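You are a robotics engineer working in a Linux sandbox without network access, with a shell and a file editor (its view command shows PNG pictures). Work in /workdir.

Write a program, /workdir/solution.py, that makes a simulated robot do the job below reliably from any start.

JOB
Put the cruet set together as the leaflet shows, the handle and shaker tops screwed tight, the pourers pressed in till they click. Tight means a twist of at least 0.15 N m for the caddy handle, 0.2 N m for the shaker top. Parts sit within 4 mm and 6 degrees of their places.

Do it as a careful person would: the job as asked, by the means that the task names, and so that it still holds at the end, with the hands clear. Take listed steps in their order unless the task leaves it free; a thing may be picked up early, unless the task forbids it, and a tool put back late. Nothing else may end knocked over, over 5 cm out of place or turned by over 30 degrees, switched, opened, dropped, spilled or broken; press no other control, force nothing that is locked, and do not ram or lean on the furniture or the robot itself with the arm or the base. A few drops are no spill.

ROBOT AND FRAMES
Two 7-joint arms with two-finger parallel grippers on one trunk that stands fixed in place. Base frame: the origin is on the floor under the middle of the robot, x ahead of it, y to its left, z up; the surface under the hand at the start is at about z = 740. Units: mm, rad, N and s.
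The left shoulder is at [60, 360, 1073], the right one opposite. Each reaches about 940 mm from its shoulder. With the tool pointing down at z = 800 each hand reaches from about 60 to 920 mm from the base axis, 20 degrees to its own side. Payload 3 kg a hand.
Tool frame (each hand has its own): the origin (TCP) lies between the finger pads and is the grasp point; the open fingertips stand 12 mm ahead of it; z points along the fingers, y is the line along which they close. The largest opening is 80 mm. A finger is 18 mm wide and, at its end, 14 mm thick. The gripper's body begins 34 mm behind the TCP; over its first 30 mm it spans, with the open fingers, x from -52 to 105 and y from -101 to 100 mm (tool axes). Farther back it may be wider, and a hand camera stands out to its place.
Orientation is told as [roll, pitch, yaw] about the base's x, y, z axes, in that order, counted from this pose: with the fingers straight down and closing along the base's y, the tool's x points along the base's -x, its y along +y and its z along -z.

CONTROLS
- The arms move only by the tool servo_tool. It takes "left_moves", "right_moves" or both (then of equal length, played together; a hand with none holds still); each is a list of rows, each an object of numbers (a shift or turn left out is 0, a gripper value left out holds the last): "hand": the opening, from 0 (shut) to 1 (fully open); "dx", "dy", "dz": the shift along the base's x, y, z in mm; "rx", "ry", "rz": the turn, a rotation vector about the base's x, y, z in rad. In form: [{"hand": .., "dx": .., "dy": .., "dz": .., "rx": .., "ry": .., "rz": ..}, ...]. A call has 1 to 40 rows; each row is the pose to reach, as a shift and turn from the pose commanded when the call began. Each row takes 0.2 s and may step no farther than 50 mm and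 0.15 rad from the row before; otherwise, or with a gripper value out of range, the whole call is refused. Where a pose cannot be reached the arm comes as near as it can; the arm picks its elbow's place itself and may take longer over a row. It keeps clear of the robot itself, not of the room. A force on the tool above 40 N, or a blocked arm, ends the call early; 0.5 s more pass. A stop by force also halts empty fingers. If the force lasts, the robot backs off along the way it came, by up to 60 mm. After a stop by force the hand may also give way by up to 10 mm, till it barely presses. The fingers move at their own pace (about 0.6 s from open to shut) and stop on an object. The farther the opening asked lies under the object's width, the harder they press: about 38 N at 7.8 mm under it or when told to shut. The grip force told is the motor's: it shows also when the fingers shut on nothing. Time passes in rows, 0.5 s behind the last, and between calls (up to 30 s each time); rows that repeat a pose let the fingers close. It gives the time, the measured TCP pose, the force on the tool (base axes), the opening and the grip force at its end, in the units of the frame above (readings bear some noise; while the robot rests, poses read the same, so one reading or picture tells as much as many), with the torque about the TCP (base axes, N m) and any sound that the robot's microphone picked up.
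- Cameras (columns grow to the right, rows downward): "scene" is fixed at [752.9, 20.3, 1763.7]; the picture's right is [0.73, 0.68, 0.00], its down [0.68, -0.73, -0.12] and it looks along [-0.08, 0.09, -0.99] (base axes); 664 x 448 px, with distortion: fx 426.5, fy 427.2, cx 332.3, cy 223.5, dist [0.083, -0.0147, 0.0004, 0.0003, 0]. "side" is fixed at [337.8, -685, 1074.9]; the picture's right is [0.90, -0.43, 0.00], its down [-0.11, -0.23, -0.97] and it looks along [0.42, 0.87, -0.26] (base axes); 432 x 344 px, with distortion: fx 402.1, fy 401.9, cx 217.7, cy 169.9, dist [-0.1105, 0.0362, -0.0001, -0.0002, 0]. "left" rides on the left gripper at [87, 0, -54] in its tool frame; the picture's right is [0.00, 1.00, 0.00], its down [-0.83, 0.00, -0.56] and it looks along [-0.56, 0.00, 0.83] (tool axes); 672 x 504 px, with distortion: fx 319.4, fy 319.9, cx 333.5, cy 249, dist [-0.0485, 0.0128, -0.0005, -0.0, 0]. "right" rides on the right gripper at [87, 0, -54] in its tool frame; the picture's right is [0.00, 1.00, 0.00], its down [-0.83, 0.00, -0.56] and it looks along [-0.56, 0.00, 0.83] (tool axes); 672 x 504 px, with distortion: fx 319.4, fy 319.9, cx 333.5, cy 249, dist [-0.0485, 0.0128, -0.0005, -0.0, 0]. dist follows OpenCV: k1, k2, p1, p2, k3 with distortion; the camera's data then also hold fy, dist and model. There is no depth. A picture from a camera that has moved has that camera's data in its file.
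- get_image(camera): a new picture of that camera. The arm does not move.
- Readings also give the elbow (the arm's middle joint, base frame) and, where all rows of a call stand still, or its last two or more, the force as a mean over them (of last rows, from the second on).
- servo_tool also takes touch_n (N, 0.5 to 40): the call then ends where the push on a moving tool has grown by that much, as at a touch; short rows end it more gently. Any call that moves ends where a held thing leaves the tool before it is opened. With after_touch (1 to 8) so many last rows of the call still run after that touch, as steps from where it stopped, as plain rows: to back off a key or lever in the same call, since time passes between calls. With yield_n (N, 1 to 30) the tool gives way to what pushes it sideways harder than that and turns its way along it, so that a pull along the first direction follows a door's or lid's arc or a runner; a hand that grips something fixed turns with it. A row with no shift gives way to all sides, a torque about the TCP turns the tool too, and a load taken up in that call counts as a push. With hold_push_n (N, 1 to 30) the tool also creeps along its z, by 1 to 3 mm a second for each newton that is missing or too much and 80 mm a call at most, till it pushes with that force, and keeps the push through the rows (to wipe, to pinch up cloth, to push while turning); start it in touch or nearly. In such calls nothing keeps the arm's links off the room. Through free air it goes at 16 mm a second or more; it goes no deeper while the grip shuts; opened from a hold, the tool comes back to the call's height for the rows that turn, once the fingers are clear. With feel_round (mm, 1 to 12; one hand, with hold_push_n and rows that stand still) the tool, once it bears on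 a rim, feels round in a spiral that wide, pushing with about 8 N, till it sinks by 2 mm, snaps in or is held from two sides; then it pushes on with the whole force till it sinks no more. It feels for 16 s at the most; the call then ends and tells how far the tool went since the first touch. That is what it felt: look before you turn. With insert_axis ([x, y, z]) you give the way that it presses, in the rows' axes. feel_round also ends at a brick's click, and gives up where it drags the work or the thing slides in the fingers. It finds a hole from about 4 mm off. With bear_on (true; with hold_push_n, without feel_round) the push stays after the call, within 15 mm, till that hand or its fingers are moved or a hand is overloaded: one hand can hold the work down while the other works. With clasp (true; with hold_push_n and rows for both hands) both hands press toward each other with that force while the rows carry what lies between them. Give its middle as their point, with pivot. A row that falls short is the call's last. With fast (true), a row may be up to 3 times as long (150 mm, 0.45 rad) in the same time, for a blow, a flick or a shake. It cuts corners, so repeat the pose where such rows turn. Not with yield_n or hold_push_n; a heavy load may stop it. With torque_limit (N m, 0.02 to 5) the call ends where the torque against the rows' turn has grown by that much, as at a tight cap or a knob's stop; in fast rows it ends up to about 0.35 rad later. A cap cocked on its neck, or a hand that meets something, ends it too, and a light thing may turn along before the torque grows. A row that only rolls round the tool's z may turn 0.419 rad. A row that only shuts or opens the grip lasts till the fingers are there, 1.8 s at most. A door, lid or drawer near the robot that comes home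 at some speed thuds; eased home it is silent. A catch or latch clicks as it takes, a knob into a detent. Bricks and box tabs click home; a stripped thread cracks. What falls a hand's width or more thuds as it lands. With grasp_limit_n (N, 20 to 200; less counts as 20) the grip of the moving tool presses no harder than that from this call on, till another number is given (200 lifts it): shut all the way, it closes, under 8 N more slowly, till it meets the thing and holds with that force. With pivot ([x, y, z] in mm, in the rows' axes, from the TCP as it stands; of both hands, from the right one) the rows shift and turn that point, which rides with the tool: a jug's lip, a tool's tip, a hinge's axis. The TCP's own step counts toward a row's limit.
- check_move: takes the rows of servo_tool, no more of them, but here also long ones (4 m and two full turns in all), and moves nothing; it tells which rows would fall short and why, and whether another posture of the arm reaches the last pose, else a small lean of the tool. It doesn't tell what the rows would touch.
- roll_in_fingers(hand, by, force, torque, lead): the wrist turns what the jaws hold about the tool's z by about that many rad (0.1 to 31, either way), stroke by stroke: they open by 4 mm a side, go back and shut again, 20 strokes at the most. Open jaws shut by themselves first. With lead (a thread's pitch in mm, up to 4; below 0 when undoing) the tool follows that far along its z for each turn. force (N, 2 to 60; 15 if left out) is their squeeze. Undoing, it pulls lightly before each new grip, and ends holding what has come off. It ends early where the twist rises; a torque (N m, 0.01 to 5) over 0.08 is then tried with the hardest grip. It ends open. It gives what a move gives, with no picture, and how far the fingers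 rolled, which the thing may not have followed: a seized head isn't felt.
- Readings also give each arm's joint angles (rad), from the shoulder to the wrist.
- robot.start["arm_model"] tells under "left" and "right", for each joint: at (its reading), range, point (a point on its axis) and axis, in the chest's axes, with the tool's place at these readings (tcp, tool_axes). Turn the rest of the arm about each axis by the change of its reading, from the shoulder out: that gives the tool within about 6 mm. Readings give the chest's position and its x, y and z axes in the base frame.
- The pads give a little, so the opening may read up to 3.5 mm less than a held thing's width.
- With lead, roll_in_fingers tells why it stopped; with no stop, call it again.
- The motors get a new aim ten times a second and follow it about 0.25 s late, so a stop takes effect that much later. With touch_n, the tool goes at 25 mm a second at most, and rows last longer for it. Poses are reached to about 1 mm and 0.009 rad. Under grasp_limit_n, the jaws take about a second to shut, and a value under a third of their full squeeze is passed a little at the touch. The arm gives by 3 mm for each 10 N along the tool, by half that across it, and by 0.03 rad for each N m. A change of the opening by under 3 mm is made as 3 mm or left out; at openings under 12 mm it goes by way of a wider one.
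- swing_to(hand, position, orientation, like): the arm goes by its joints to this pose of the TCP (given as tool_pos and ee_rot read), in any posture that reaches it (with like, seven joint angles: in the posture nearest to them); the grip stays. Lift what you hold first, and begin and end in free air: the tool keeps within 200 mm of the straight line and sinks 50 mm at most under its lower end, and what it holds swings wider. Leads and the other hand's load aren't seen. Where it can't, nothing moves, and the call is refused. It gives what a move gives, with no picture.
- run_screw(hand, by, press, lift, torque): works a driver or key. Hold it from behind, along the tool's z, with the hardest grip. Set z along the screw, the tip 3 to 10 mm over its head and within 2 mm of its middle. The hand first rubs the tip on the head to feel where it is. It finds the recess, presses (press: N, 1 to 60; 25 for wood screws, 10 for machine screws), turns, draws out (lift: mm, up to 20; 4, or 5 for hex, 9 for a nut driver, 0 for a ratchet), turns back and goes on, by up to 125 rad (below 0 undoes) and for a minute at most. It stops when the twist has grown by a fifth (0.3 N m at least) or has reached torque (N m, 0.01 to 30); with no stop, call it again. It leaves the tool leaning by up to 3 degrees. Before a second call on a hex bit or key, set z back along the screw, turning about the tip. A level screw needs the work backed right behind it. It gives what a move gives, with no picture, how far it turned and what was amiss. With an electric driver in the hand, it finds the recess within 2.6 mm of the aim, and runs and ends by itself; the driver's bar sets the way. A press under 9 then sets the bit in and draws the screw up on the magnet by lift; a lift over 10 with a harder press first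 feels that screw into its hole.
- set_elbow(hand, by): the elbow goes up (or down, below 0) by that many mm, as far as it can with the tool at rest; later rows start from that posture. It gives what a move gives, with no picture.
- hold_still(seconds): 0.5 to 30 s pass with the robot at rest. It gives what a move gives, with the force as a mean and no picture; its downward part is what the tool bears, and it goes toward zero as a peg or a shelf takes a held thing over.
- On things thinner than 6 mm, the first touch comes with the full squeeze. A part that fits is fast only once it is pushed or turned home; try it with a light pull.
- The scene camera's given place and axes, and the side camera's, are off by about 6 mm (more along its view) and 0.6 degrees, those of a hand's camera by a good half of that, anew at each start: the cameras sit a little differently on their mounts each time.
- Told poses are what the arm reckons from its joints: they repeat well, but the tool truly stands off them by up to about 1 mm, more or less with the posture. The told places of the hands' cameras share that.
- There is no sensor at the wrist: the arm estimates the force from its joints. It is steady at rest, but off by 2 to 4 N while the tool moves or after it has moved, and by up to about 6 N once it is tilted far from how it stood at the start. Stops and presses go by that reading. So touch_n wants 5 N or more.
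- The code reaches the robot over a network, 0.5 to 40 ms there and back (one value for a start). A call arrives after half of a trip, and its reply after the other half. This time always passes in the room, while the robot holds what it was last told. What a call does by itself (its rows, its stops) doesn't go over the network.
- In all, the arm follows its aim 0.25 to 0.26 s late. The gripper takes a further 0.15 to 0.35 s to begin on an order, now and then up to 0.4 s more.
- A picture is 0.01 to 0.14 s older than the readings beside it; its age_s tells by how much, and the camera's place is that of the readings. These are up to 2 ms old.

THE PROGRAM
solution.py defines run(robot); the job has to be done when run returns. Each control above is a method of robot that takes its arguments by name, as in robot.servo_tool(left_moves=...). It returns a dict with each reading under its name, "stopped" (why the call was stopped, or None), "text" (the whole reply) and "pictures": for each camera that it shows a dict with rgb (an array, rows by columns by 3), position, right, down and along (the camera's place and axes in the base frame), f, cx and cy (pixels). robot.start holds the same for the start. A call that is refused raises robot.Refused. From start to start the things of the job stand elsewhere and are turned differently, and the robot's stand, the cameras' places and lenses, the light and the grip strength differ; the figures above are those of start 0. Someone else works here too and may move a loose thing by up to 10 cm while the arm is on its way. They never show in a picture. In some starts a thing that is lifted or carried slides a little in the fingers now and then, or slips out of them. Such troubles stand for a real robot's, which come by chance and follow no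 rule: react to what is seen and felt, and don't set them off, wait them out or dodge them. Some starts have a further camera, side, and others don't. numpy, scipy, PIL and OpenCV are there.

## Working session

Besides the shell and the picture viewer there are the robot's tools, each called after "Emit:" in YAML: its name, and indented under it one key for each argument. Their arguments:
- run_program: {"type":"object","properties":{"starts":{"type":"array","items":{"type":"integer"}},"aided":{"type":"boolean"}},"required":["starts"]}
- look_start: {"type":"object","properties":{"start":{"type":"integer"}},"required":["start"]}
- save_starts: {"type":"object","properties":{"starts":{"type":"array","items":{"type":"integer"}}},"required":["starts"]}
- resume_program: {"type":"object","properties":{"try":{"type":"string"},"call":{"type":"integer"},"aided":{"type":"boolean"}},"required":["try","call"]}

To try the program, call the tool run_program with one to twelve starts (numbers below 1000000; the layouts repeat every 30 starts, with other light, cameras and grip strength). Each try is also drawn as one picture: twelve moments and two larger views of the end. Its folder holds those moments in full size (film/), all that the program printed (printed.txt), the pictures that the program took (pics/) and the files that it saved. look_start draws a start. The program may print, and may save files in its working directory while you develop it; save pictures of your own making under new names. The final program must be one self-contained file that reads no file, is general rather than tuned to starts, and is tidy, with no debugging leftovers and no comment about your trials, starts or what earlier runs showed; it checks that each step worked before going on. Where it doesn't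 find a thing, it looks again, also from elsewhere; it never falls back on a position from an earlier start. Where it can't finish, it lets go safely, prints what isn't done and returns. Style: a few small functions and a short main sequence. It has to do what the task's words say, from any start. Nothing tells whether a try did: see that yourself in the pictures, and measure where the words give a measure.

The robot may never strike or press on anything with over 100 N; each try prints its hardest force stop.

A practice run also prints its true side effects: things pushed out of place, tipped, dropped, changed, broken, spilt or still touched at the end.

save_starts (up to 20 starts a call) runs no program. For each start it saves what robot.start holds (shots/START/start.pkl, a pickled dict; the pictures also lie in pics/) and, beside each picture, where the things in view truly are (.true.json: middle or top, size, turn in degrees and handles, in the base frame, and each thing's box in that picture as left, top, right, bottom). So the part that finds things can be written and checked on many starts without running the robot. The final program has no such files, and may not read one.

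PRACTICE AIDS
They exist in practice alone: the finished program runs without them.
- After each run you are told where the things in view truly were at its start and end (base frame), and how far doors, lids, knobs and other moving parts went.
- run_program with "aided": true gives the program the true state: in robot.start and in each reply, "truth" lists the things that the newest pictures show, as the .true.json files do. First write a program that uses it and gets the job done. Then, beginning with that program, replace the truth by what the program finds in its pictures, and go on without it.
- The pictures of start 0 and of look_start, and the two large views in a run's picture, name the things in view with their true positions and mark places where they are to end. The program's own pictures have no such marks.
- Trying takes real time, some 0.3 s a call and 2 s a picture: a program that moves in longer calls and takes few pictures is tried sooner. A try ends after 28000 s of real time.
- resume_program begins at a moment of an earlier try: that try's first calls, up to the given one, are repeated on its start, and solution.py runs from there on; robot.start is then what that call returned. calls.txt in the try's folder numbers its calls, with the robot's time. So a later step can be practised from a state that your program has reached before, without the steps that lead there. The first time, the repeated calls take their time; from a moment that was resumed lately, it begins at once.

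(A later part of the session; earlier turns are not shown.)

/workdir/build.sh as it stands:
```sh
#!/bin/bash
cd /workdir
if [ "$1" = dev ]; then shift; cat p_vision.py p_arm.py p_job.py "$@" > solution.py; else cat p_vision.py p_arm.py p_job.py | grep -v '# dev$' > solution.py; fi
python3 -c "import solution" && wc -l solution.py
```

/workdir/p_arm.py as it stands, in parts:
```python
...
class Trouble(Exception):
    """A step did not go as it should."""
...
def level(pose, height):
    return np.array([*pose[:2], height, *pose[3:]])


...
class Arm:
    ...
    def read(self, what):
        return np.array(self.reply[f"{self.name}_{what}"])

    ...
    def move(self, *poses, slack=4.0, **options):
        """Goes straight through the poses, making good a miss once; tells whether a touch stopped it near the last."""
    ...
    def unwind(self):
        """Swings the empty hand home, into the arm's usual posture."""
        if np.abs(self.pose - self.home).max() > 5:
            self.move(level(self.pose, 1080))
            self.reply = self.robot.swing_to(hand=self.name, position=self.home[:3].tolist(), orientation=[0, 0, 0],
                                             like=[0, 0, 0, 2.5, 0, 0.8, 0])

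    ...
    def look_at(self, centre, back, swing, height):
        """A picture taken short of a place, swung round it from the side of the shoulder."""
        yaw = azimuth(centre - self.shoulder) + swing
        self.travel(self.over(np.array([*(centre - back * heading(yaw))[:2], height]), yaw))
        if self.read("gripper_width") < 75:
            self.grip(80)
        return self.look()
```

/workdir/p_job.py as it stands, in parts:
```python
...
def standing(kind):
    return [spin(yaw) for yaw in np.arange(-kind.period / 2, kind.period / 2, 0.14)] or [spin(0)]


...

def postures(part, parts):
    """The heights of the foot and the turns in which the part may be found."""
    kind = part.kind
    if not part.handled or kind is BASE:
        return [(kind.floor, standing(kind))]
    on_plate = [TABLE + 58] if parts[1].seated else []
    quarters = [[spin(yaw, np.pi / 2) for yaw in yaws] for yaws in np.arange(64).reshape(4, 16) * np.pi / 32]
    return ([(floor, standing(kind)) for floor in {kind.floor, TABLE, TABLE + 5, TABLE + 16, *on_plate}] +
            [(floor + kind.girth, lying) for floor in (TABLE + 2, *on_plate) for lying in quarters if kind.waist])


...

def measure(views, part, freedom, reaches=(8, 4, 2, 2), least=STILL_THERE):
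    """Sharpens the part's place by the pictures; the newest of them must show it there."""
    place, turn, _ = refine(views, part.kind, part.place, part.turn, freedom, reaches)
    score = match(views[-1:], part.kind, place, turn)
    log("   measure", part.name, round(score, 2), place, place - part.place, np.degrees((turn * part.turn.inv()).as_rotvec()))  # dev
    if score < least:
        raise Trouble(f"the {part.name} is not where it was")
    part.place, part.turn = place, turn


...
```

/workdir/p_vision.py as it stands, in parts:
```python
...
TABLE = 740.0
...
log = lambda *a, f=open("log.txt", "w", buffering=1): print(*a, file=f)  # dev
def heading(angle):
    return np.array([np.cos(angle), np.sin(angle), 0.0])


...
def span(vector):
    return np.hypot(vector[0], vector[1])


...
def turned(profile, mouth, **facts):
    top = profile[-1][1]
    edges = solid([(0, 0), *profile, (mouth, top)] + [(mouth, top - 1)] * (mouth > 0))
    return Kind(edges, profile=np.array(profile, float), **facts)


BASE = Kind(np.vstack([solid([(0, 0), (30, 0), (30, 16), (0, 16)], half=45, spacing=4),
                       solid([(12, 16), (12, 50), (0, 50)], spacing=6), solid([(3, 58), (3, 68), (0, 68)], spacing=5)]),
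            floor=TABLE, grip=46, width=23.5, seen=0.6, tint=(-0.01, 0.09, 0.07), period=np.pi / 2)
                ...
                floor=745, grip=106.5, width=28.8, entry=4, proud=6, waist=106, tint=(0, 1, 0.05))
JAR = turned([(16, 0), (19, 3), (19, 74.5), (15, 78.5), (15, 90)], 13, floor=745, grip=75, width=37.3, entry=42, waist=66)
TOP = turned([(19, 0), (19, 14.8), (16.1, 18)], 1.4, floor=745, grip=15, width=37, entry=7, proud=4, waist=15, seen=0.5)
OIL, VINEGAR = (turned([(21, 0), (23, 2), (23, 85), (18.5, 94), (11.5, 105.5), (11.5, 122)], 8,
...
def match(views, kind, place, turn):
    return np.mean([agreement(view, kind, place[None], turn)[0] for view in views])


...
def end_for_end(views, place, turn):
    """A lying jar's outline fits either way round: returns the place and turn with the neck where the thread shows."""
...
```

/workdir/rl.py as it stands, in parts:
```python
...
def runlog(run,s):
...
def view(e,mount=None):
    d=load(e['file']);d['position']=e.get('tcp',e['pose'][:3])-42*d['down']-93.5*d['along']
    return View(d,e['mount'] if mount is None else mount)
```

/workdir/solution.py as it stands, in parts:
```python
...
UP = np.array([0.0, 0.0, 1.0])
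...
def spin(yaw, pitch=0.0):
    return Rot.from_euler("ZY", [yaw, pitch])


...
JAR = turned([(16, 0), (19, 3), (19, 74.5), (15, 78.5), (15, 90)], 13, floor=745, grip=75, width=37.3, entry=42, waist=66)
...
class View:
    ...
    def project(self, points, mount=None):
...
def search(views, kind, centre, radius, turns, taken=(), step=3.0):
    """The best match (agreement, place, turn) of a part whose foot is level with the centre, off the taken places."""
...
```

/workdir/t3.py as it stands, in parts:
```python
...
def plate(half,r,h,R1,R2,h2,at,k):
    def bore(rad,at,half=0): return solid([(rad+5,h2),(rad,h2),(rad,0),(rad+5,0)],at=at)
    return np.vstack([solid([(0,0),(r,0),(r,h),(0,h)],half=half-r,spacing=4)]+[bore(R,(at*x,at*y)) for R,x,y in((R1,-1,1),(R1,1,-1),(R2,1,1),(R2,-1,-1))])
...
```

View /workdir/runs/030_start27/film.png

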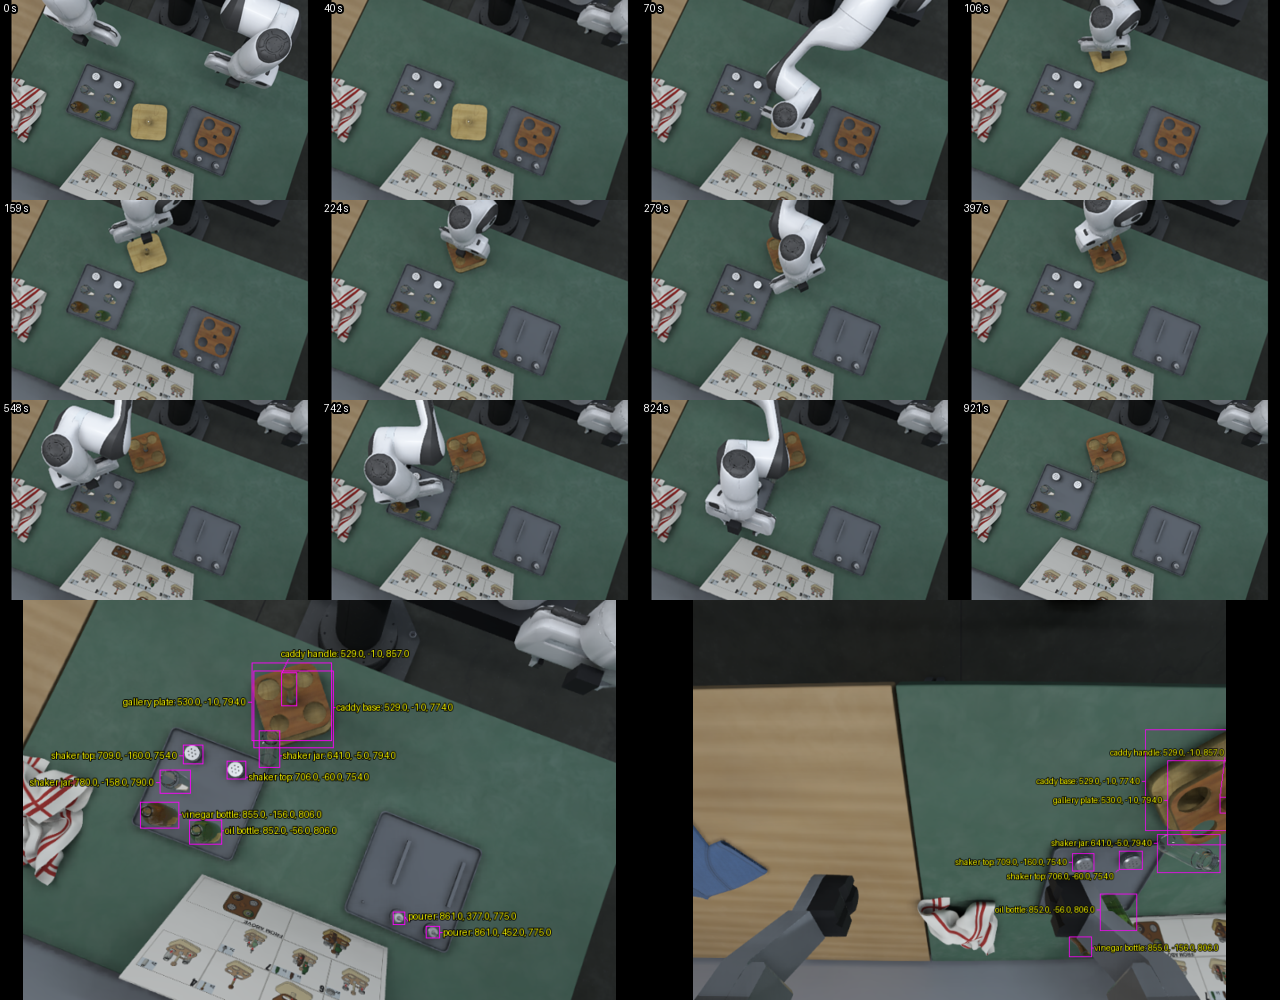

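View /workdir/runs/030_start13/film.png

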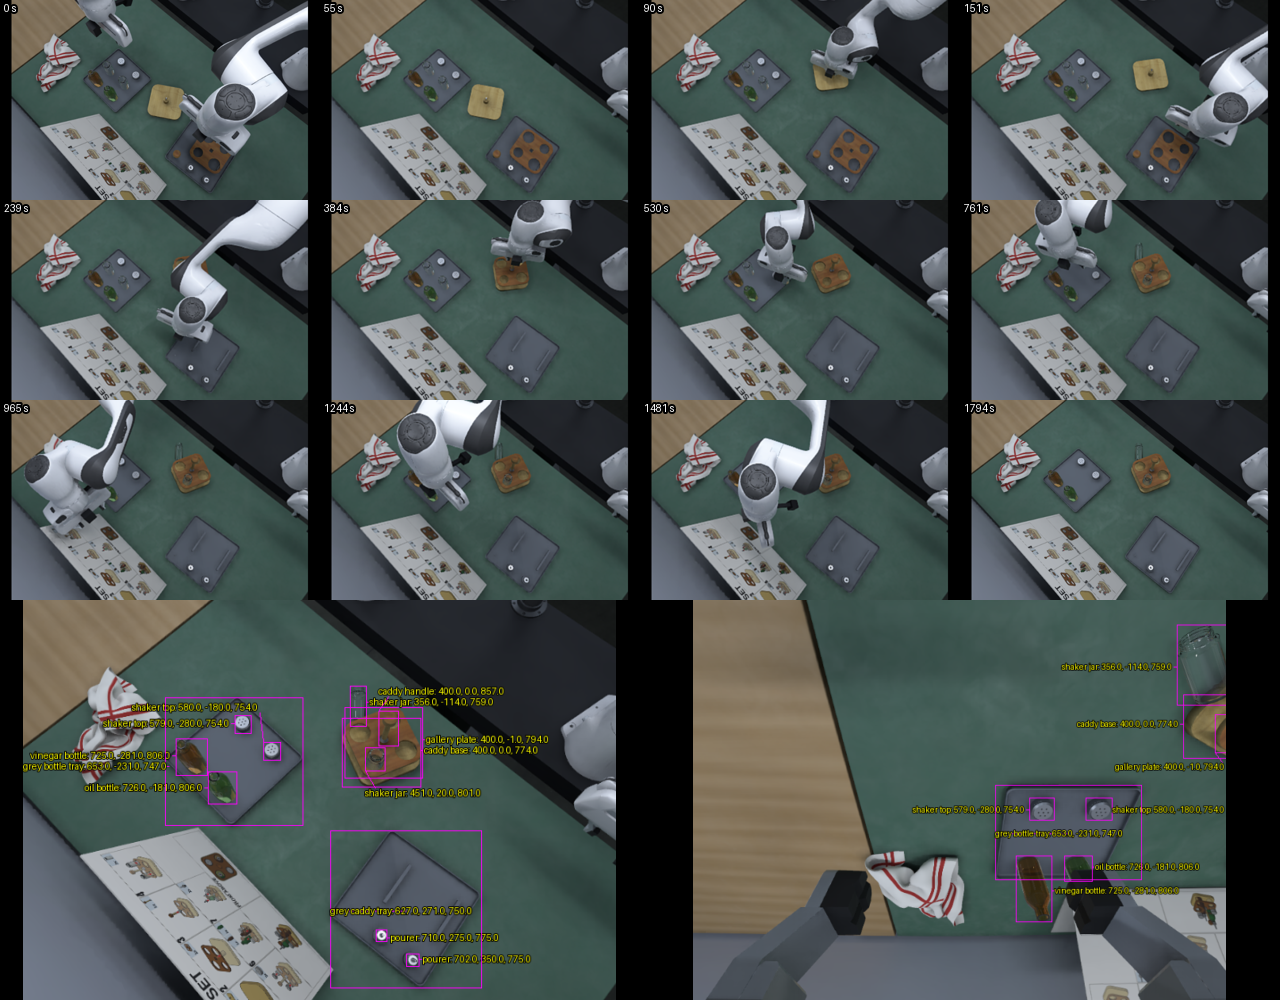

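```bash
cd /workdir; sed -n 317,406p runs/030_start13/log.txt | grep -v "^   search" | cut -c1-200; sed -n 382,404p runs/030_start13/log.txt | cut -c1-200; echo; grep -h -E "sighted .*jar.* \[.* (-?0\.[0-6][0-9]*|0\.) *\]$" runs/0{2[1-9],30}_start*/log.txt | awk '{print}' | grep -v "0. 0. 1." | head -5; cat rl.py; grep -n -A3 "sighted second jar \(130\|70\)" runs/030_start11/log.txt | grep -v search | cut -c1-200
```

```text
===== second jar 614.0
   pic 83 right 618.4
   pic 84 right 621.9
 caddy 0.7 [400.32  -0.85 790.17] [  0.16  -0.06 -23.83]
   seat second jar 0.22 [-0.24 -0.35  0.  ] [  0.     0.   -23.83] False False
     T gallery plate err [0.32 0.15 0.  ] true [400.0, -1.0, 794.0] yaw -24.0 tilt 0
     T second jar err [ 202.33 -116.37   78.8 ] true [356.0, -114.0, 759.0] yaw 133.0 tilt 90
   pic 85 right 624.7
   pic 86 right 626.9
 sighted top of the first jar 6 0.72 [ 580.22 -180.43  745.  ] [0. 0. 1.]
 sighted top of the second jar 6 0.73 [ 579.64 -280.69  745.  ] [0. 0. 1.]
 sighted second jar 130 0.3 [ 652.11 -147.91  761.64] [-0.91 -0.41  0.01]
   pic 87 right 642.6
   pic 88 right 644.8
 sighted top of the first jar 6 0.74 [ 580.42 -180.52  745.  ] [0. 0. 1.]
 sighted top of the second jar 6 0.78 [ 579.74 -280.65  745.  ] [0. 0. 1.]
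 sighted second jar 130 0.35 [ 558.57 -344.73  760.67] [ 0.24  0.97 -0.01]
   pic 89 right 662.9
   pic 90 right 665.1
 sighted top of the first jar 6 0.81 [ 580.26 -180.46  745.  ] [0. 0. 1.]
 sighted top of the second jar 6 0.77 [ 579.62 -280.71  745.  ] [0. 0. 1.]
 sighted second jar 130 0.35 [ 537.5  -144.67  759.25] [ 0.99 -0.03  0.12]
   pic 91 right 685.1
   pic 92 right 687.4
 sighted top of the first jar 6 0.75 [ 579.9  -180.56  745.  ] [0. 0. 1.]
 sighted top of the second jar 6 0.71 [ 579.24 -280.84  745.  ] [0. 0. 1.]
 sighted second jar 230 0.41 [ 741.42 -182.66  817.83] [-0.99  0.17  0.  ]
     T second jar err [ 258.4  -197.05   17.29] true [451.0, 20.0, 801.0] yaw 138.0 tilt 0
   pic 93 right 721.8
   measure second jar 0.12 [ 666.03 -168.5   818.76] [0.95 0.8  0.64] [-0.17 -1.32 -0.76]
     T second jar err [ 258.4  -197.05   17.29] true [451.0, 20.0, 801.0] yaw 138.0 tilt 0
TROUBLE the second jar is not where it was
===== second jar 728.2
   pic 91 right 685.1
   pic 92 right 687.4
   search [(0.75, 580.0, -181.0, 745.0), (0.0, 580.0, -180.0, 745.0)]
 sighted top of the first jar 6 0.75 [ 579.9  -180.56  745.  ] [0. 0. 1.]
   search [(0.71, 579.0, -281.0, 745.0), (0.0, 580.0, -281.0, 745.0)]
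 sighted top of the second jar 6 0.71 [ 579.24 -280.84  745.  ] [0. 0. 1.]
   search [(0.22, 653.0, -167.0, 745.0), (0.21, 558.0, -134.0, 745.0), (0.2, 531.0, -199.0, 745.0), (0.19, 711.0, -318.0, 745.0)]
   search [(0.25, 421.0, -75.0, 740.0), (0.23, 711.0, -318.0, 740.0), (0.21, 560.0, -134.0, 740.0), (0.19, 534.0, -198.0, 740.0)]
   search [(0.39, 711.0, -180.0, 756.0), (0.37, 710.0, -280.0, 756.0), (0.21, 553.0, -134.0, 756.0), (0.19, 645.0, -166.0, 756.0)]
   search [(0.26, 664.0, -410.0, 798.0), (0.25, 647.0, -200.0, 798.0), (0.23, 677.0, -414.0, 798.0), (0.22, 645.0, -279.0, 798.0)]
   search [(0.32, 705.0, -182.0, 760.0), (0.31, 653.0, -144.0, 761.0), (0.31, 654.0, -143.0, 760.0), (0.3, 707.0, -185.0, 760.0)]
   search [(0.36, 723.0, -206.0, 759.0), (0.35, 720.0, -206.0, 760.0), (0.34, 718.0, -206.0, 761.0), (0.32, 791.0, -293.0, 760.0)]
   search [(0.32, 733.0, -205.0, 759.0), (0.32, 730.0, -203.0, 761.0), (0.31, 791.0, -184.0, 761.0), (0.31, 791.0, -177.0, 761.0)]
   search [(0.37, 705.0, -277.0, 761.0), (0.37, 705.0, -276.0, 760.0), (0.35, 705.0, -279.0, 760.0), (0.34, 706.0, -275.0, 760.0)]
   search [(0.39, 653.0, -278.0, 816.0), (0.37, 650.0, -279.0, 815.0), (0.32, 649.0, -200.0, 818.0), (0.3, 658.0, -199.0, 817.0)]
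   search [(0.41, 741.0, -183.0, 818.0), (0.37, 742.0, -177.0, 818.0), (0.37, 743.0, -284.0, 819.0), (0.36, 736.0, -285.0, 818.0)]
   search [(0.37, 736.0, -281.0, 818.0), (0.35, 735.0, -280.0, 818.0), (0.3, 734.0, -181.0, 818.0), (0.3, 735.0, -179.0, 818.0)]
   search [(0.39, 652.0, -278.0, 817.0), (0.36, 654.0, -167.0, 818.0), (0.36, 662.0, -248.0, 818.0), (0.35, 662.0, -246.0, 817.0)]
 sighted second jar 230 0.41 [ 741.42 -182.66  817.83] [-0.99  0.17  0.  ]
     T second jar err [ 258.4  -197.05   17.29] true [451.0, 20.0, 801.0] yaw 138.0 tilt 0
   pic 93 right 721.8
   measure second jar 0.12 [ 666.03 -168.5   818.76] [0.95 0.8  0.64] [-0.17 -1.32 -0.76]
     T second jar err [ 258.4  -197.05   17.29] true [451.0, 20.0, 801.0] yaw 138.0 tilt 0

 sighted first jar 130 0.44 [575.72 -18.89 758.88] [-0.94 -0.34  0.01]
 sighted first jar 70 0.5 [ 435.61 -165.55  760.63] [-0.51  0.86 -0.04]
 sighted top of the second jar 130 0.47 [503.96  54.36 759.78] [ 0.59 -0.81  0.  ]
 sighted top of the second jar 130 0.44 [435.39  40.97 760.66] [0.79 0.6  0.08]
 sighted top of the second jar 230 0.45 [451.13  44.63 818.63] [ 0.97  0.23 -0.02]
import pickle,glob,re,numpy as np
from tools import load,hcat,vcat
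from data import *
def runlog(run,s):
    d=f'runs/{run}_start{s}/';L=pickle.load(open(d+'log.pkl','rb'))
    fs=[f for f in sorted(glob.glob(d+'pics/*.png'),key=lambda f:int(f.split('/')[-1].split('_')[0])) if '/000_' not in f]
    assert len(fs)==len(L),(len(fs),len(L))
    for e,f in zip(L,fs): e['file']=f
    import os
    txt=open(d+('log.txt' if os.path.exists(d+'log.txt') else 'printed.txt')).read().split('\n');k=None
    for l in txt:
        m=re.match(r'\s+pic (\d+)',l)
        if m: k=int(m.group(1))-1;L[k]['after']=[]
        elif k is not None: L[k]['after'].append(l)
    return L
def view(e,mount=None):
    d=load(e['file']);d['position']=e.get('tcp',e['pose'][:3])-42*d['down']-93.5*d['along']
    return View(d,e['mount'] if mount is None else mount)
58: sighted second jar 130 0.53 [777.76 -84.17 745.  ] [0. 0. 1.]
59-     T first jar err [0.01 0.26 0.  ] true [792.0, -183.0, 790.0] yaw 98.0 tilt 0
60-     T second jar err [-0.24 -0.17  0.  ] true [778.0, -84.0, 790.0] yaw 98.0 tilt 0
61-   pic 15 left 59.0
--
427: sighted second jar 130 0.48 [ 630.19 -155.26  758.41] [-0.03  1.    0.01]
428-     T second jar err [ 1.66 -1.29 -0.31] true [627.0, -109.0, 759.0] yaw -178.0 tilt 90
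429-   pic 115 right 862.0
430-   measure second jar 0.57 [ 628.6  -154.55  756.87] [-1.59  0.71 -1.54] [ 0.48  0.06 -0.08]
--
456: sighted second jar 70 0.43 [ 507.53 -249.42  761.09] [ 0.19 -0.98 -0.03]
457-     T second jar err [-0.21 -0.29 -2.13] true [514.0, -281.0, 759.0] yaw -170.0 tilt 90
458-   pic 120 right 917.7
459-   measure second jar 0.26 [ 521.67 -325.93  757.2 ] [-0.79 -0.5  -1.21] [-1.59 -0.3  -1.14]
--
484: sighted second jar 70 0.51 [ 519.31 -284.23  740.  ] [0. 0. 1.]
485-     T second jar err [1.31 0.77 0.  ] true [518.0, -285.0, 785.0] yaw -172.0 tilt 0
486-   pic 125 right 966.1
487-   measure second jar 0.67 [ 517.47 -284.11  740.  ] [-1.84  0.13  0.  ] [0. 0. 0.]
```

```bash
cd /workdir; cat data.py | head -30; cat > t23.py <<'E'
from rl import *
from solution import *
import solution as S
import sys
S.log=lambda *a:0
L=runlog('030',13)
for k in range(84,len(L)-1):
    e=L[k+1]
    if not any('sighted second jar' in l for l in e['after']): continue
    vs=[view(L[k]),view(e)]
    line=[l for l in e['after'] if 'sighted second jar' in l][0]
    best=search(vs,JAR,np.array([356,-114,761.]),10,[spin(y,np.pi/2) for y in np.arange(64)*np.pi/32])
    px=[v.project(np.array([356,-114,761.])).round() for v in vs]
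    print(k+1,line[:70],'| true',round(best[0],2),best[1],best[2].apply(UP),px)
E
python3 t23.py
```

```text
import json,glob,numpy as np,cv2,pickle,os
from tools import load,hcat,vcat
from p_vision import *
np.set_printoptions(precision=2,suppress=True,linewidth=200)
KINDS={'caddy base':BASE,'gallery plate':PLATE,'caddy handle':HANDLE,'shaker jar':JAR,'shaker top':TOP,'oil bottle':OIL,'vinegar bottle':VINEGAR,'pourer':POURER}
HEIGHT={'caddy base':68,'gallery plate':8,'caddy handle':118,'shaker jar':90,'shaker top':18,'oil bottle':122,'vinegar bottle':122,'pourer':56}
def survey(s,run='014'):
    d=f'runs/{run}_start{s}/';log=json.load(open(d+'log.json'))
    fs=[f for f in sorted(glob.glob(d+'pics/*.png')) if '/000_' not in f]
    assert len(fs)==len(log),(len(fs),len(log))
    for e,f in zip(log,fs): e['file']=f
    return log
def things(truth,name):
    return [(np.array(t['centre'])-[0,0,HEIGHT[name]/2],spin(np.radians(t['yaw'])),t) for t in truth if t['name']==name]
def draw(v,kind,p,r,size=None,sc=4,gain=1.4,pad=12):
    pts,n=v.outline(kind,p,r);uv=v.project(p+r.apply(pts))
    lo=np.maximum(uv.min(0)-pad,0).astype(int);hi=np.minimum(uv.max(0)+pad,v.rgb.shape[1::-1]).astype(int)
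    if size: sc=size/max(hi-lo)
    im=np.clip(v.data['rgb'][lo[1]:hi[1],lo[0]:hi[0],::-1]*gain,0,255).astype(np.uint8)
    im=cv2.resize(im,None,fx=sc,fy=sc,interpolation=cv2.INTER_CUBIC)
    for q in (uv-lo+.5)*sc-.5: cv2.circle(im,tuple(int(c) for c in np.round(q*16)),16,(0,0,255),-1,cv2.LINE_AA,4)
    return cv2.rotate(im,cv2.ROTATE_180)
def shot(s,cam):
    f=f'shots/{s}/pics/000_{cam}.png';T=json.load(open(f.replace('.png','.true.json')))
    return View(load(f)),(T if isinstance(T,list) else T['things'])
def mounts(): return pickle.load(open('mounts.pkl','rb'))
85  sighted second jar 130 0.3 [ 652.11 -147.91  761.64] [-0.91 -0.41  0. | true 0.18 [391.66 -88.42 761.21] [-0.79 -0.62 -0.05] [array([ 497., -115.]), array([622., 135.])]
87  sighted second jar 130 0.35 [ 558.57 -344.73  760.67] [ 0.24  0.97 -0 | true 0.28 [388.79 -82.56 758.13] [-0.74 -0.67 -0.01] [array([617.,  73.]), array([567., 274.])]
89  sighted second jar 130 0.35 [ 537.5  -144.67  759.25] [ 0.99 -0.03  0 | true 0.11 [388.77 -83.82 761.03] [-0.74 -0.67  0.  ] [array([ 562., -381.]), array([667.,  30.])]
91  sighted second jar 230 0.41 [ 741.42 -182.66  817.83] [-0.99  0.17  0 | true 0.21 [387.35 -83.09 758.61] [-0.74 -0.67 -0.06] [array([303., -12.]), array([501.,  60.])]
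96  sighted second jar 130 0.28 [834.43 -95.71 760.18] [-0.05 -1.    0.04 | true 0.0 [ 356. -114.  761.] [1. 0. 0.] [array([ 413., -402.]), array([ 945., -223.])]
98  sighted second jar 130 0.26 [ 775.52 -266.65  760.21] [0.14 0.99 0.03 | true 0.0 [ 356. -114.  761.] [1. 0. 0.] [array([1063., -584.]), array([754., 190.])]
100  sighted second jar 130 0.32 [799.93 -80.3  818.99] [-0.04 -1.   -0.02 | true 0.0 [ 356. -114.  761.] [1. 0. 0.] [array([ 473., -406.]), array([1249., -669.])]
102  sighted second jar 230 0.4 [850.41 -99.09 757.33] [ 0.07  1.   -0.06] | true 0.0 [ 356. -114.  761.] [1. 0. 0.] [array([ 103., -187.]), array([ 538., -232.])]
106  sighted second jar 130 0.31 [867.52 -99.02 761.09] [0.11 0.99 0.01] | true 0.0 [ 356. -114.  761.] [1. 0. 0.] [array([-582., -669.]), array([1249., -669.])]
108  sighted second jar 130 0.29 [849.13 -91.5  761.07] [-0.14  0.99  0.08 | true 0.0 [ 356. -114.  761.] [1. 0. 0.] [array([1249., -669.]), array([1038., -151.])]
110  sighted second jar 130 0.34 [864.73 -99.21 764.14] [-0.02  1.    0.06 | true 0.0 [ 356. -114.  761.] [1. 0. 0.] [array([-582., -669.]), array([1249., -669.])]
112  sighted second jar 230 0.37 [843.85 -19.21 760.16] [ 0.07 -1.   -0.05 | true 0.0 [ 356. -114.  761.] [1. 0. 0.] [array([-582., -669.]), array([ 583., -422.])]
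116  sighted second jar 130 0.32 [867.27 -98.28 760.98] [0.11 0.99 0.  ] | true 0.0 [ 356. -114.  761.] [1. 0. 0.] [array([-582., -669.]), array([1249., -669.])]
118  sighted second jar 130 0.29 [ 839.89 -170.88  761.03] [0.01 1.   0.01 | true 0.0 [ 356. -114.  761.] [1. 0. 0.] [array([1249., -669.]), array([1018.,  -79.])]
120  sighted second jar 130 0.34 [865.48 -98.78 763.  ] [-0.01  1.    0.06 | true 0.0 [ 356. -114.  761.] [1. 0. 0.] [array([-582., -669.]), array([1249., -669.])]
122  sighted second jar 230 0.36 [844.83 -19.19 759.7 ] [ 0.04 -1.   -0.04 | true 0.0 [ 356. -114.  761.] [1. 0. 0.] [array([-492., -627.]), array([ 589., -423.])]
124  sighted second jar 320 0.37 [864.29 -98.63 760.31] [ 0.14  0.99 -0.02 | true 0.0 [ 356. -114.  761.] [1. 0. 0.] [array([ 216., -404.]), array([ 751., -209.])]
128  sighted second jar 130 0.3 [861.81 -99.21 761.41] [ 0.16  0.99 -0.01] | true 0.0 [ 356. -114.  761.] [1. 0. 0.] [array([-582., -669.]), array([1249., -669.])]
130  sighted second jar 130 0.3 [ 849.19 -160.36  819.34] [ 0.01  1.   -0. | true 0.0 [ 356. -114.  761.] [1. 0. 0.] [array([1249., -669.]), array([1076., -267.])]
132  sighted second jar 130 0.26 [ 870.3  -100.09  761.68] [ 0.02  1.   -0 | true 0.0 [ 356. -114.  761.] [1. 0. 0.] [array([-582., -669.]), array([1249., -669.])]
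134  sighted second jar 230 0.36 [868.05 -18.34 762.35] [ 0.1  -1.    0.01 | true 0.0 [ 356. -114.  761.] [1. 0. 0.] [array([-582., -669.]), array([ 606., -426.])]
136  sighted second jar 320 0.35 [876.12 -98.82 760.61] [-0.05  1.   -0.01 | true 0.0 [ 356. -114.  761.] [1. 0. 0.] [array([ 182., -407.]), array([ 809., -283.])]
140  sighted second jar 130 0.29 [ 864.42 -101.1   762.14] [0.09 1.   0.02 | true 0.0 [ 356. -114.  761.] [1. 0. 0.] [array([-582., -669.]), array([1249., -669.])]
142  sighted second jar 130 0.3 [ 849.68 -160.54  818.57] [ 0.01  1.   -0. | true 0.0 [ 356. -114.  761.] [1. 0. 0.] [array([1249., -669.]), array([1082., -283.])]
144  sighted second jar 130 0.27 [ 870.25 -100.37  762.01] [0.02 1.   0.   | true 0.0 [ 356. -114.  761.] [1. 0. 0.] [array([-582., -669.]), array([1249., -669.])]
146  sighted second jar 230 0.36 [867.72 -18.28 761.82] [ 0.1  -0.99  0.01 | true 0.0 [ 356. -114.  761.] [1. 0. 0.] [array([-582., -669.]), array([ 610., -427.])]
150  sighted second jar 130 0.31 [865.47 -98.48 761.09] [0.09 1.   0.01] | true 0.0 [ 356. -114.  761.] [1. 0. 0.] [array([-582., -669.]), array([1249., -669.])]
152  sighted second jar 130 0.32 [855.45  18.07 817.55] [-0.07  1.    0.04 | true 0.0 [ 356. -114.  761.] [1. 0. 0.] [array([1249., -669.]), array([1059., -219.])]
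154  sighted second jar 130 0.25 [871.27 -97.36 763.26] [-0.19  0.98  0.06 | true 0.0 [ 356. -114.  761.] [1. 0. 0.] [array([-582., -669.]), array([1249., -669.])]
156  sighted second jar 230 0.37 [871.35 -17.92 762.27] [ 0.03 -1.   -0.02 | true 0.0 [ 356. -114.  761.] [1. 0. 0.] [array([-582., -669.]), array([ 631., -431.])]
160  sighted second jar 130 0.31 [870.62 -99.87 761.09] [-0.02  1.    0.02 | true 0.0 [ 356. -114.  761.] [1. 0. 0.] [array([-582., -669.]), array([1249., -669.])]
162  sighted second jar 130 0.31 [ 845.65 -160.87  818.98] [0.09 1.   0.04 | true 0.0 [ 356. -114.  761.] [1. 0. 0.] [array([1249., -669.]), array([1064., -232.])]
164  sighted second jar 130 0.23 [869.46 -99.8  761.81] [0.01 1.   0.  ] | true 0.0 [ 356. -114.  761.] [1. 0. 0.] [array([-582., -669.]), array([1249., -669.])]
166  sighted second jar 230 0.37 [866.47 -17.24 761.16] [ 0.13 -0.99 -0.   | true 0.0 [ 356. -114.  761.] [1. 0. 0.] [array([-582., -669.]), array([ 622., -429.])]
170  sighted second jar 130 0.32 [863.54 -98.29 761.3 ] [0.12 0.99 0.  ] | true 0.0 [ 356. -114.  761.] [1. 0. 0.] [array([-582., -669.]), array([1249., -669.])]
172  sighted second jar 130 0.31 [854.16  18.75 818.54] [-0.06  1.    0.02 | true 0.0 [ 356. -114.  761.] [1. 0. 0.] [array([1249., -669.]), array([1060., -222.])]
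174  sighted second jar 130 0.24 [869.47 -99.32 761.88] [ 0.01  1.   -0.   | true 0.0 [ 356. -114.  761.] [1. 0. 0.] [array([-582., -669.]), array([1249., -669.])]
176  sighted second jar 230 0.36 [865.98 -17.25 761.5 ] [ 0.13 -0.99  0.01 | true 0.0 [ 356. -114.  761.] [1. 0. 0.] [array([-582., -669.]), array([ 615., -428.])]
178  sighted second jar 320 0.36 [ 844.25 -100.46  758.89] [ 0.08  0.99 -0 | true 0.0 [ 356. -114.  761.] [1. 0. 0.] [array([ 189., -407.]), array([ 821., -300.])]
```

```bash
cd /workdir; python3 t21.py 021 022 023 024 025 026 028 029 030 2>&1 | grep -E "sight|seat" | cut -c1-150; cat > t24.py <<'E'
import glob,re,numpy as np,collections
R=collections.defaultdict(list)
for f in sorted(glob.glob('runs/0[23]*/log.txt')):
    L=open(f).read().split('\n')
    for i,l in enumerate(L):
        m=re.match(r' sighted (.*?) (\d+) (\S+) \[(.*?)\] \[(.*?)\]',l)
        if not m or m.group(2)=='6': continue
        ax=np.array(m.group(5).split(),float);pl=np.array(m.group(4).split(),float)
        if ax[2]>.7: continue
        kind=[k for k in('top','pourer','jar','bottle','handle') if k in m.group(1)][0]
        nx=L[i+1];ok='?'
        t=re.match(r'\s+T (.*?) err \[(.*?)\]',nx)
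        if t: ok='T' if np.linalg.norm(np.array(t.group(2).split(),float))<16 else 'F'
        R[kind,ok].append((float(m.group(3)),m.group(2),int(pl[2])))
for k in sorted(R): print(k,' '.join(f'{a}/{b}'+('^' if c>790 else '') for a,b,c in sorted(R[k])[-28:]))
E
python3 t24.py
```

```text
base           sight new      9 med 0.86 0.84 0.85 0.86 0.86 0.86 0.87 0.88 0.88 .. 0.89 030/3
base           sight re      66 med 0.86 0.79 0.81 0.82 0.83 0.83 0.83 0.83 0.83 .. 0.89 023/22
gallery plate  seat False    18 med 0.11 0.08 0.09 0.10 0.10 0.10 0.10 0.10 0.11 .. 0.22 030/11
gallery plate  seat True     65 med 0.86 0.74 0.76 0.78 0.78 0.78 0.79 0.80 0.80 .. 0.9 028/222
gallery plate  sight new     84 med 0.92 0.85 0.88 0.88 0.89 0.89 0.89 0.89 0.89 .. 0.94 028/222
gallery plate  sight re     130 med 0.92 0.84 0.84 0.85 0.85 0.86 0.87 0.87 0.87 .. 0.95 028/222
handle         seat False    36 med 0.03 -0.03 -0.03 -0.03 -0.03 -0.03 -0.02 -0.02 -0.02 .. 0.05 023/22
handle         seat True     63 med 0.67 0.54 0.58 0.58 0.59 0.59 0.61 0.62 0.62 .. 0.74 028/222
handle         sight new    128 med 0.59 0.29 0.29 0.31 0.42 0.42 0.43 0.43 0.43 .. 0.78 030/3
handle         sight re     117 med 0.65 0.50 0.50 0.53 0.53 0.56 0.56 0.56 0.56 .. 0.73 021/13
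jar            seat False    36 med 0.19 -0.05 -0.03 -0.01 0.03 0.04 0.05 0.05 0.05 .. 0.22 029/303
jar            seat True    272 med 0.50 0.28 0.28 0.28 0.29 0.29 0.29 0.29 0.30 .. 0.74 023/17
jar            sight new    214 med 0.51 0.23 0.24 0.25 0.26 0.26 0.27 0.28 0.29 .. 0.62 030/13
jar            sight re     185 med 0.54 0.40 0.41 0.41 0.43 0.44 0.44 0.44 0.44 .. 0.62 021/15
oil bottle     seat False     5 med 0.10 0.05 0.09 0.10 0.11 0.18 .. 0.18 023/18
oil bottle     seat True    119 med 0.55 0.43 0.44 0.45 0.45 0.46 0.47 0.47 0.47 .. 0.7 021/15
oil bottle     sight new     78 med 0.58 0.21 0.24 0.30 0.39 0.43 0.46 0.47 0.47 .. 0.75 030/26
oil bottle     sight re     188 med 0.63 0.53 0.56 0.56 0.57 0.57 0.57 0.57 0.57 .. 0.78 023/22
pourer         seat False    26 med 0.09 0.06 0.07 0.08 0.08 0.08 0.08 0.08 0.08 .. 0.13 023/20
pourer         seat True    103 med 0.68 0.57 0.58 0.58 0.59 0.60 0.60 0.60 0.60 .. 0.77 021/15
pourer         sight new    189 med 0.43 0.21 0.22 0.22 0.22 0.22 0.23 0.23 0.24 .. 0.55 023/20
pourer         sight re     355 med 0.47 0.30 0.33 0.35 0.36 0.36 0.37 0.37 0.37 .. 0.57 028/222
top            seat False    39 med 0.24 0.05 0.07 0.09 0.10 0.10 0.10 0.10 0.10 .. 0.4 021/18
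top            seat True    138 med 0.74 0.51 0.52 0.54 0.54 0.54 0.55 0.56 0.56 .. 0.9 029/304
top            sight new    200 med 0.79 0.41 0.42 0.43 0.43 0.43 0.43 0.44 0.44 .. 0.86 023/21
top            sight re     447 med 0.80 0.68 0.68 0.69 0.70 0.70 0.70 0.70 0.70 .. 0.87 028/226
vinegar bottle seat False     4 med 0.21 0.15 0.20 0.21 0.24 .. 0.24 023/19
vinegar bottle seat True    118 med 0.59 0.44 0.44 0.44 0.45 0.45 0.46 0.47 0.48 .. 0.69 028/133
vinegar bottle sight new     74 med 0.62 0.54 0.55 0.55 0.55 0.55 0.56 0.56 0.57 .. 0.75 023/22
vinegar bottle sight re     238 med 0.66 0.51 0.51 0.53 0.53 0.54 0.54 0.54 0.54 .. 0.79 021/15
('bottle', '?') 0.21/130 0.24/130 0.3/130
('bottle', 'T') 0.6/230 0.62/130 0.69/70 0.7/130 0.71/70 0.72/70 0.73/130 0.75/70
('handle', '?') 0.29/130 0.29/130 0.31/130^
('handle', 'F') 0.42/130 0.44/130 0.48/130
('handle', 'T') 0.59/130 0.59/130 0.59/130 0.6/130 0.6/130 0.6/130 0.6/130 0.6/130 0.6/70 0.6/70 0.6/70 0.6/70 0.6/70 0.6/70 0.6/70 0.6/70 0.61/70 0.61/70 0.61/70 0.61/70 0.61/70 0.61/70 0.61/70 0.61/70 0.61/70 0.62/70 0.63/70 0.63/70
('jar', '?') 0.28/130 0.29/130 0.29/130 0.29/130 0.3/130 0.3/130 0.3/130^ 0.3/130^ 0.3/130^ 0.31/130 0.31/130 0.31/130 0.31/130 0.31/130^ 0.31/130^ 0.32/130 0.32/130 0.32/130 0.32/130^ 0.32/130^ 0.33/130^ 0.34/130 0.34/130 0.35/130 0.35/130 0.36/230 0.36/230 0.36/230
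('jar', 'F') 0.35/320 0.36/130^ 0.36/230 0.36/320 0.37/230 0.37/230 0.37/230 0.37/320 0.4/230 0.41/230^ 0.43/230
('jar', 'T') 0.41/130 0.42/130 0.42/130 0.42/130 0.42/130 0.42/130 0.43/130 0.43/70 0.43/70 0.44/130 0.44/130 0.45/130 0.45/130 0.45/130 0.46/70 0.47/70 0.47/70 0.48/130 0.48/130 0.48/70 0.48/70 0.48/70 0.49/70 0.5/70 0.5/70 0.51/70 0.52/70 0.52/70
('pourer', '?') 0.21/130 0.22/130 0.22/130 0.22/130^ 0.22/130^ 0.23/130 0.24/130 0.24/130 0.24/130 0.24/130^ 0.24/130^ 0.25/130^ 0.25/130^ 0.25/130^ 0.25/130^ 0.25/130^ 0.26/130^ 0.26/130^ 0.26/230 0.27/230
('pourer', 'F') 0.23/320^ 0.33/130
('pourer', 'T') 0.33/130 0.37/130 0.39/130 0.39/130 0.41/70 0.42/70 0.45/70 0.51/130 0.51/130 0.52/130 0.52/130 0.52/130 0.52/130 0.52/130 0.53/130 0.53/130 0.53/130
('top', '?') 0.41/130^ 0.42/130 0.43/130 0.43/130 0.43/130 0.43/130 0.44/130 0.44/130^ 0.44/230^ 0.44/230^ 0.45/130 0.45/130 0.45/230^ 0.45/230^ 0.45/230^ 0.46/130 0.46/130 0.47/130 0.47/130 0.47/130 0.47/130 0.47/130 0.47/230 0.47/230 0.47/230^ 0.49/130 0.49/130^ 0.5/130
('top', 'F') 0.46/320 0.47/320 0.48/320 0.48/320^ 0.49/320 0.5/320^ 0.5/320^ 0.52/130 0.52/230 0.52/320 0.6/230^
('top', 'T') 0.55/70 0.69/130
```

```bash
cd /workdir; python3 - <<'E'
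s=open('p_job.py').read()
a=s.index('def postures'); b=s.index('def measure(')
s=s[:a]+'''def postures(part, centre, radius, parts):
    """The ways in which the part may rest round a centre: each a level patch (middle, radius) for its foot, and turns."""
    kind, (base, plate) = part.kind, parts[:2]
    if not part.handled or kind is BASE:
        return [(level(centre, kind.floor), radius, standing(kind))]
    rises = (16, 58)[:1 + plate.seated] if span(base.place - centre) < radius + 80 else ()
    on_caddy = [(level(base.place, TABLE + rise), 80) for rise in rises]
    floors = [(level(centre, floor), radius) for floor in {kind.floor, TABLE, TABLE + 5}] + on_caddy
    beds = [(level(centre, TABLE + 2), radius)] + on_caddy[1:]
    quarters = [[spin(yaw, np.pi / 2) for yaw in yaws] for yaws in np.arange(64).reshape(4, 16) * np.pi / 32]
    return ([(*floor, standing(kind)) for floor in floors] +
            [(middle + kind.girth * UP, size, lying) for middle, size in beds for lying in quarters if kind.waist])


def sighted(views, part, options, others):
    """Searches the pictures for the part in these postures, away from the others; tells whether it was found."""
    taken = [p.middle for p in others if not p.kind.period]
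    score, place, turn = max((search(views, part.kind, *option, taken) for option in options), key=lambda found: found[0])
    log(" sighted", part.name, options[0][1], round(score, 2), place, turn.apply(UP))  # dev
    if score > part.kind.seen:
        part.place, part.turn = place, turn
        if part.kind is JAR and part.lying:
            part.place, part.turn = end_for_end(views, place, turn)
    return score > part.kind.seen


def locate(arm, wanted, centre, radius, parts):
    """Finds the wanted parts round a centre, looking again from other sides and then all round it if need be.

    The loose parts beside them are checked as well, so that none is taken for another. Clear glass comes last.
    """
    ring = [centre + 170 * heading(angle) for angle in np.arange(6) * np.pi / 3]
    looks = [(centre, radius, 0.5, 0), (centre, radius, 0.5, 0.6), (centre, max(radius, 130), 0, 0)]
    looks += [(place, 130, 0.5, 0) for place in ring if place[0] > 320 and 330 < span(place - arm.shoulder) < 830]
    for middle, scope, back, swing in looks:
        views = [arm.look_at(middle, back * scope, swing + side, min(850 + 0.8 * scope, 1090)) for side in (-0.4, 0.4)]
        known = [p for p in parts if p.place is not None and not (p in wanted and p.handled)]
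        missing = [p for p in wanted if p not in known]
        missing += [p for p in known if not p.seated and span(p.middle - middle) < 120
                    and not sighted(views, p, [(level(p.middle, p.place[2]), 6, [p.turn])], [])]
        for part in sorted(missing, key=lambda p: (p.kind is JAR, p in wanted)):
            area = (middle, scope) if part in wanted else (part.middle, 110)
            others = [p for p in parts if p.place is not None and p not in missing]
            if sighted(views, part, postures(part, *area, parts), others):
                missing.remove(part)
        wanted = [p for p in wanted if p in missing]
        if not wanted:
            return
    raise Trouble(f"the {wanted[0].name} is not to be seen")


'''+s[b:]
open('p_job.py','w').write(s)
s=open('p_arm.py').read()
s=s.replace('''            self.move(level(self.pose, 1080))
''','''            self.move(level(0.75 * self.pose + 0.25 * self.home, 1080))
''')
open('p_arm.py','w').write(s)
s=open('p_vision.py').read()
s=s.replace('''JAR = turned([(16, 0), (19, 3), (19, 74.5), (15, 78.5), (15, 90)], 13, floor=745, grip=75, width=37.3, entry=42, waist=66)''','''JAR = turned([(16, 0), (19, 3), (19, 74.5), (15, 78.5), (15, 90)], 13,
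             floor=745, grip=75, width=37.3, entry=42, waist=66, seen=0.38)''')
open('p_vision.py','w').write(s)
E
./build.sh dev hooks.py; for s in 0 3; do python3 mock.py $s | cut -c1-200; done;  python3 mock.py 11 "shaker jar=lie" "caddy handle=lie" "pourer=lie" "oil bottle=lie"| cut -c1-200; grep -n -B3 -A3 "40 N\|above 40\|force on the tool above" runs/030_start{3,5}/log.txt | cut -c1-250 | head -30; grep -h "   stop" runs/030_start{3,5}/log.txt | grep -v "changed by as much\|torque" | cut -c1-260
```

```text
1069 solution.py
The cruet set is assembled.
time 1270.6032941977119 calls 609 hits []
[('caddy ', 0, 0, 0), ('galler', 0, 0, 50), ('oil bo', -3, 55, 16), ('vinega', 3, -55, 16), ('shaker', 55, 3, 16), ('shaker', -55, -3, 16), ('caddy ', 0, 0, 58), ('pourer', 3, -55, 125), ('pourer', -3
The cruet set is assembled.
time 1242.1237244081867 calls 592 hits []
[('caddy ', 0, 0, 0), ('galler', 0, 0, 50), ('oil bo', -7, 55, 16), ('vinega', 7, -55, 16), ('shaker', 55, 7, 16), ('shaker', -55, -7, 16), ('caddy ', 0, 0, 58), ('pourer', 7, -55, 125), ('pourer', -7
DROP caddy handle lie
Trouble: the handle slipped in the fingers
DROP shaker jar lie
Trouble: the first jar slipped in the fingers
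DROP oil bottle lie
Trouble: the oil bottle slipped in the fingers
DROP pourer lie
Trouble: the pourer of the oil bottle slipped in the fingers
The cruet set is assembled.
time 1805.0747163136573 calls 867 hits [('right', 'oil bottle', 1297), ('right', 'oil bottle', 1336)]
[('caddy ', 0, 0, 0), ('galler', 0, 0, 50), ('oil bo', 2, 55, 16), ('vinega', -2, -55, 16), ('shaker', 55, -2, 16), ('shaker', -55, 2, 16), ('caddy ', 0, 0, 58), ('pourer', -2, -55, 125), ('pourer', 2
runs/030_start3/log.txt-399-   pic 98 left 748.2
runs/030_start3/log.txt-400-   measure handle 0.72 [388.42  -1.28 798.58] [-0.18 -0.48 -0.26] [0. 0. 0.]
runs/030_start3/log.txt-401-     T handle err [ 0.26 -0.38  0.58] true [388.0, -1.0, 857.0] yaw 6.0 tilt 0
runs/030_start3/log.txt:402:   stop 749.3 [388.9   -2.1  906.4   -0.     0.     0.57] [ 1.3 -2.   2. ] stopped in row 1 (left hand): the force on the tool passed its limit at 40 N (the readings are from after the stop); the commanded pose is now the 
runs/030_start3/log.txt-403-   stop 751.9 [389.1   -1.7  906.2   -0.     0.01   0.51] [-2.2 -0.3  3.6] stopped in row 6 (left hand): the torque grew by the amount asked; the commanded pose is now the measured one []
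runs/030_start3/log.txt-404-   stroke 751.9 9 0.06 0.35 [389.1   -1.7  906.2   -0.     0.01   0.51] [-2.2 -0.3  3.6] [-0.01 -0.1   0.11]
runs/030_start3/log.txt-405-   pic 99 left 753.9
--
runs/030_start5/log.txt-226-   pic 61 left 488.6
runs/030_start5/log.txt-227-   measure handle 0.72 [342.13  63.09 798.67] [ 0.13  0.49 -0.15] [0. 0. 0.]
runs/030_start5/log.txt-228-     T handle err [0.35 0.03 0.67] true [342.0, 63.0, 857.0] yaw 116.0 tilt 0
runs/030_start5/log.txt:229:   stop 489.7 [341.7   62.4  906.2   -0.     0.     0.58] [-0.2  0.1 -0.4] stopped in row 1 (left hand): the force on the tool passed its limit at 40 N (the readings are from after the stop); the commanded pose is now the 
runs/030_start5/log.txt-230-   stop 490.4 [341.8   62.5  906.2   -0.     0.     0.58] [-0.4  0.8  0.4] stopped in row 1 (left hand): the held thing left the tool; the commanded pose is now the measured one []
runs/030_start5/log.txt-231-   stop 492.0 [341.7   62.6  906.2   -0.     0.     0.58] [-0.4  0.3 -0.1] stopped in row 6 (left hand): the torque grew by the amount asked; the commanded pose is now the measured one []
runs/030_start5/log.txt-232-   stroke 492.0 12 0.0 0.3 [341.7   62.6  906.2   -0.     0.     0.58] [-0.4  0.3 -0.1] [-0.02 -0.01 -0.02]
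   stop 749.3 [388.9   -2.1  906.4   -0.     0.     0.57] [ 1.3 -2.   2. ] stopped in row 1 (left hand): the force on the tool passed its limit at 40 N (the readings are from after the stop); the commanded pose is now the measured one []
   stop 489.7 [341.7   62.4  906.2   -0.     0.     0.58] [-0.2  0.1 -0.4] stopped in row 1 (left hand): the force on the tool passed its limit at 40 N (the readings are from after the stop); the commanded pose is now the measured one []
   stop 490.4 [341.8   62.5  906.2   -0.     0.     0.58] [-0.4  0.8  0.4] stopped in row 1 (left hand): the held thing left the tool; the commanded pose is now the measured one []
```

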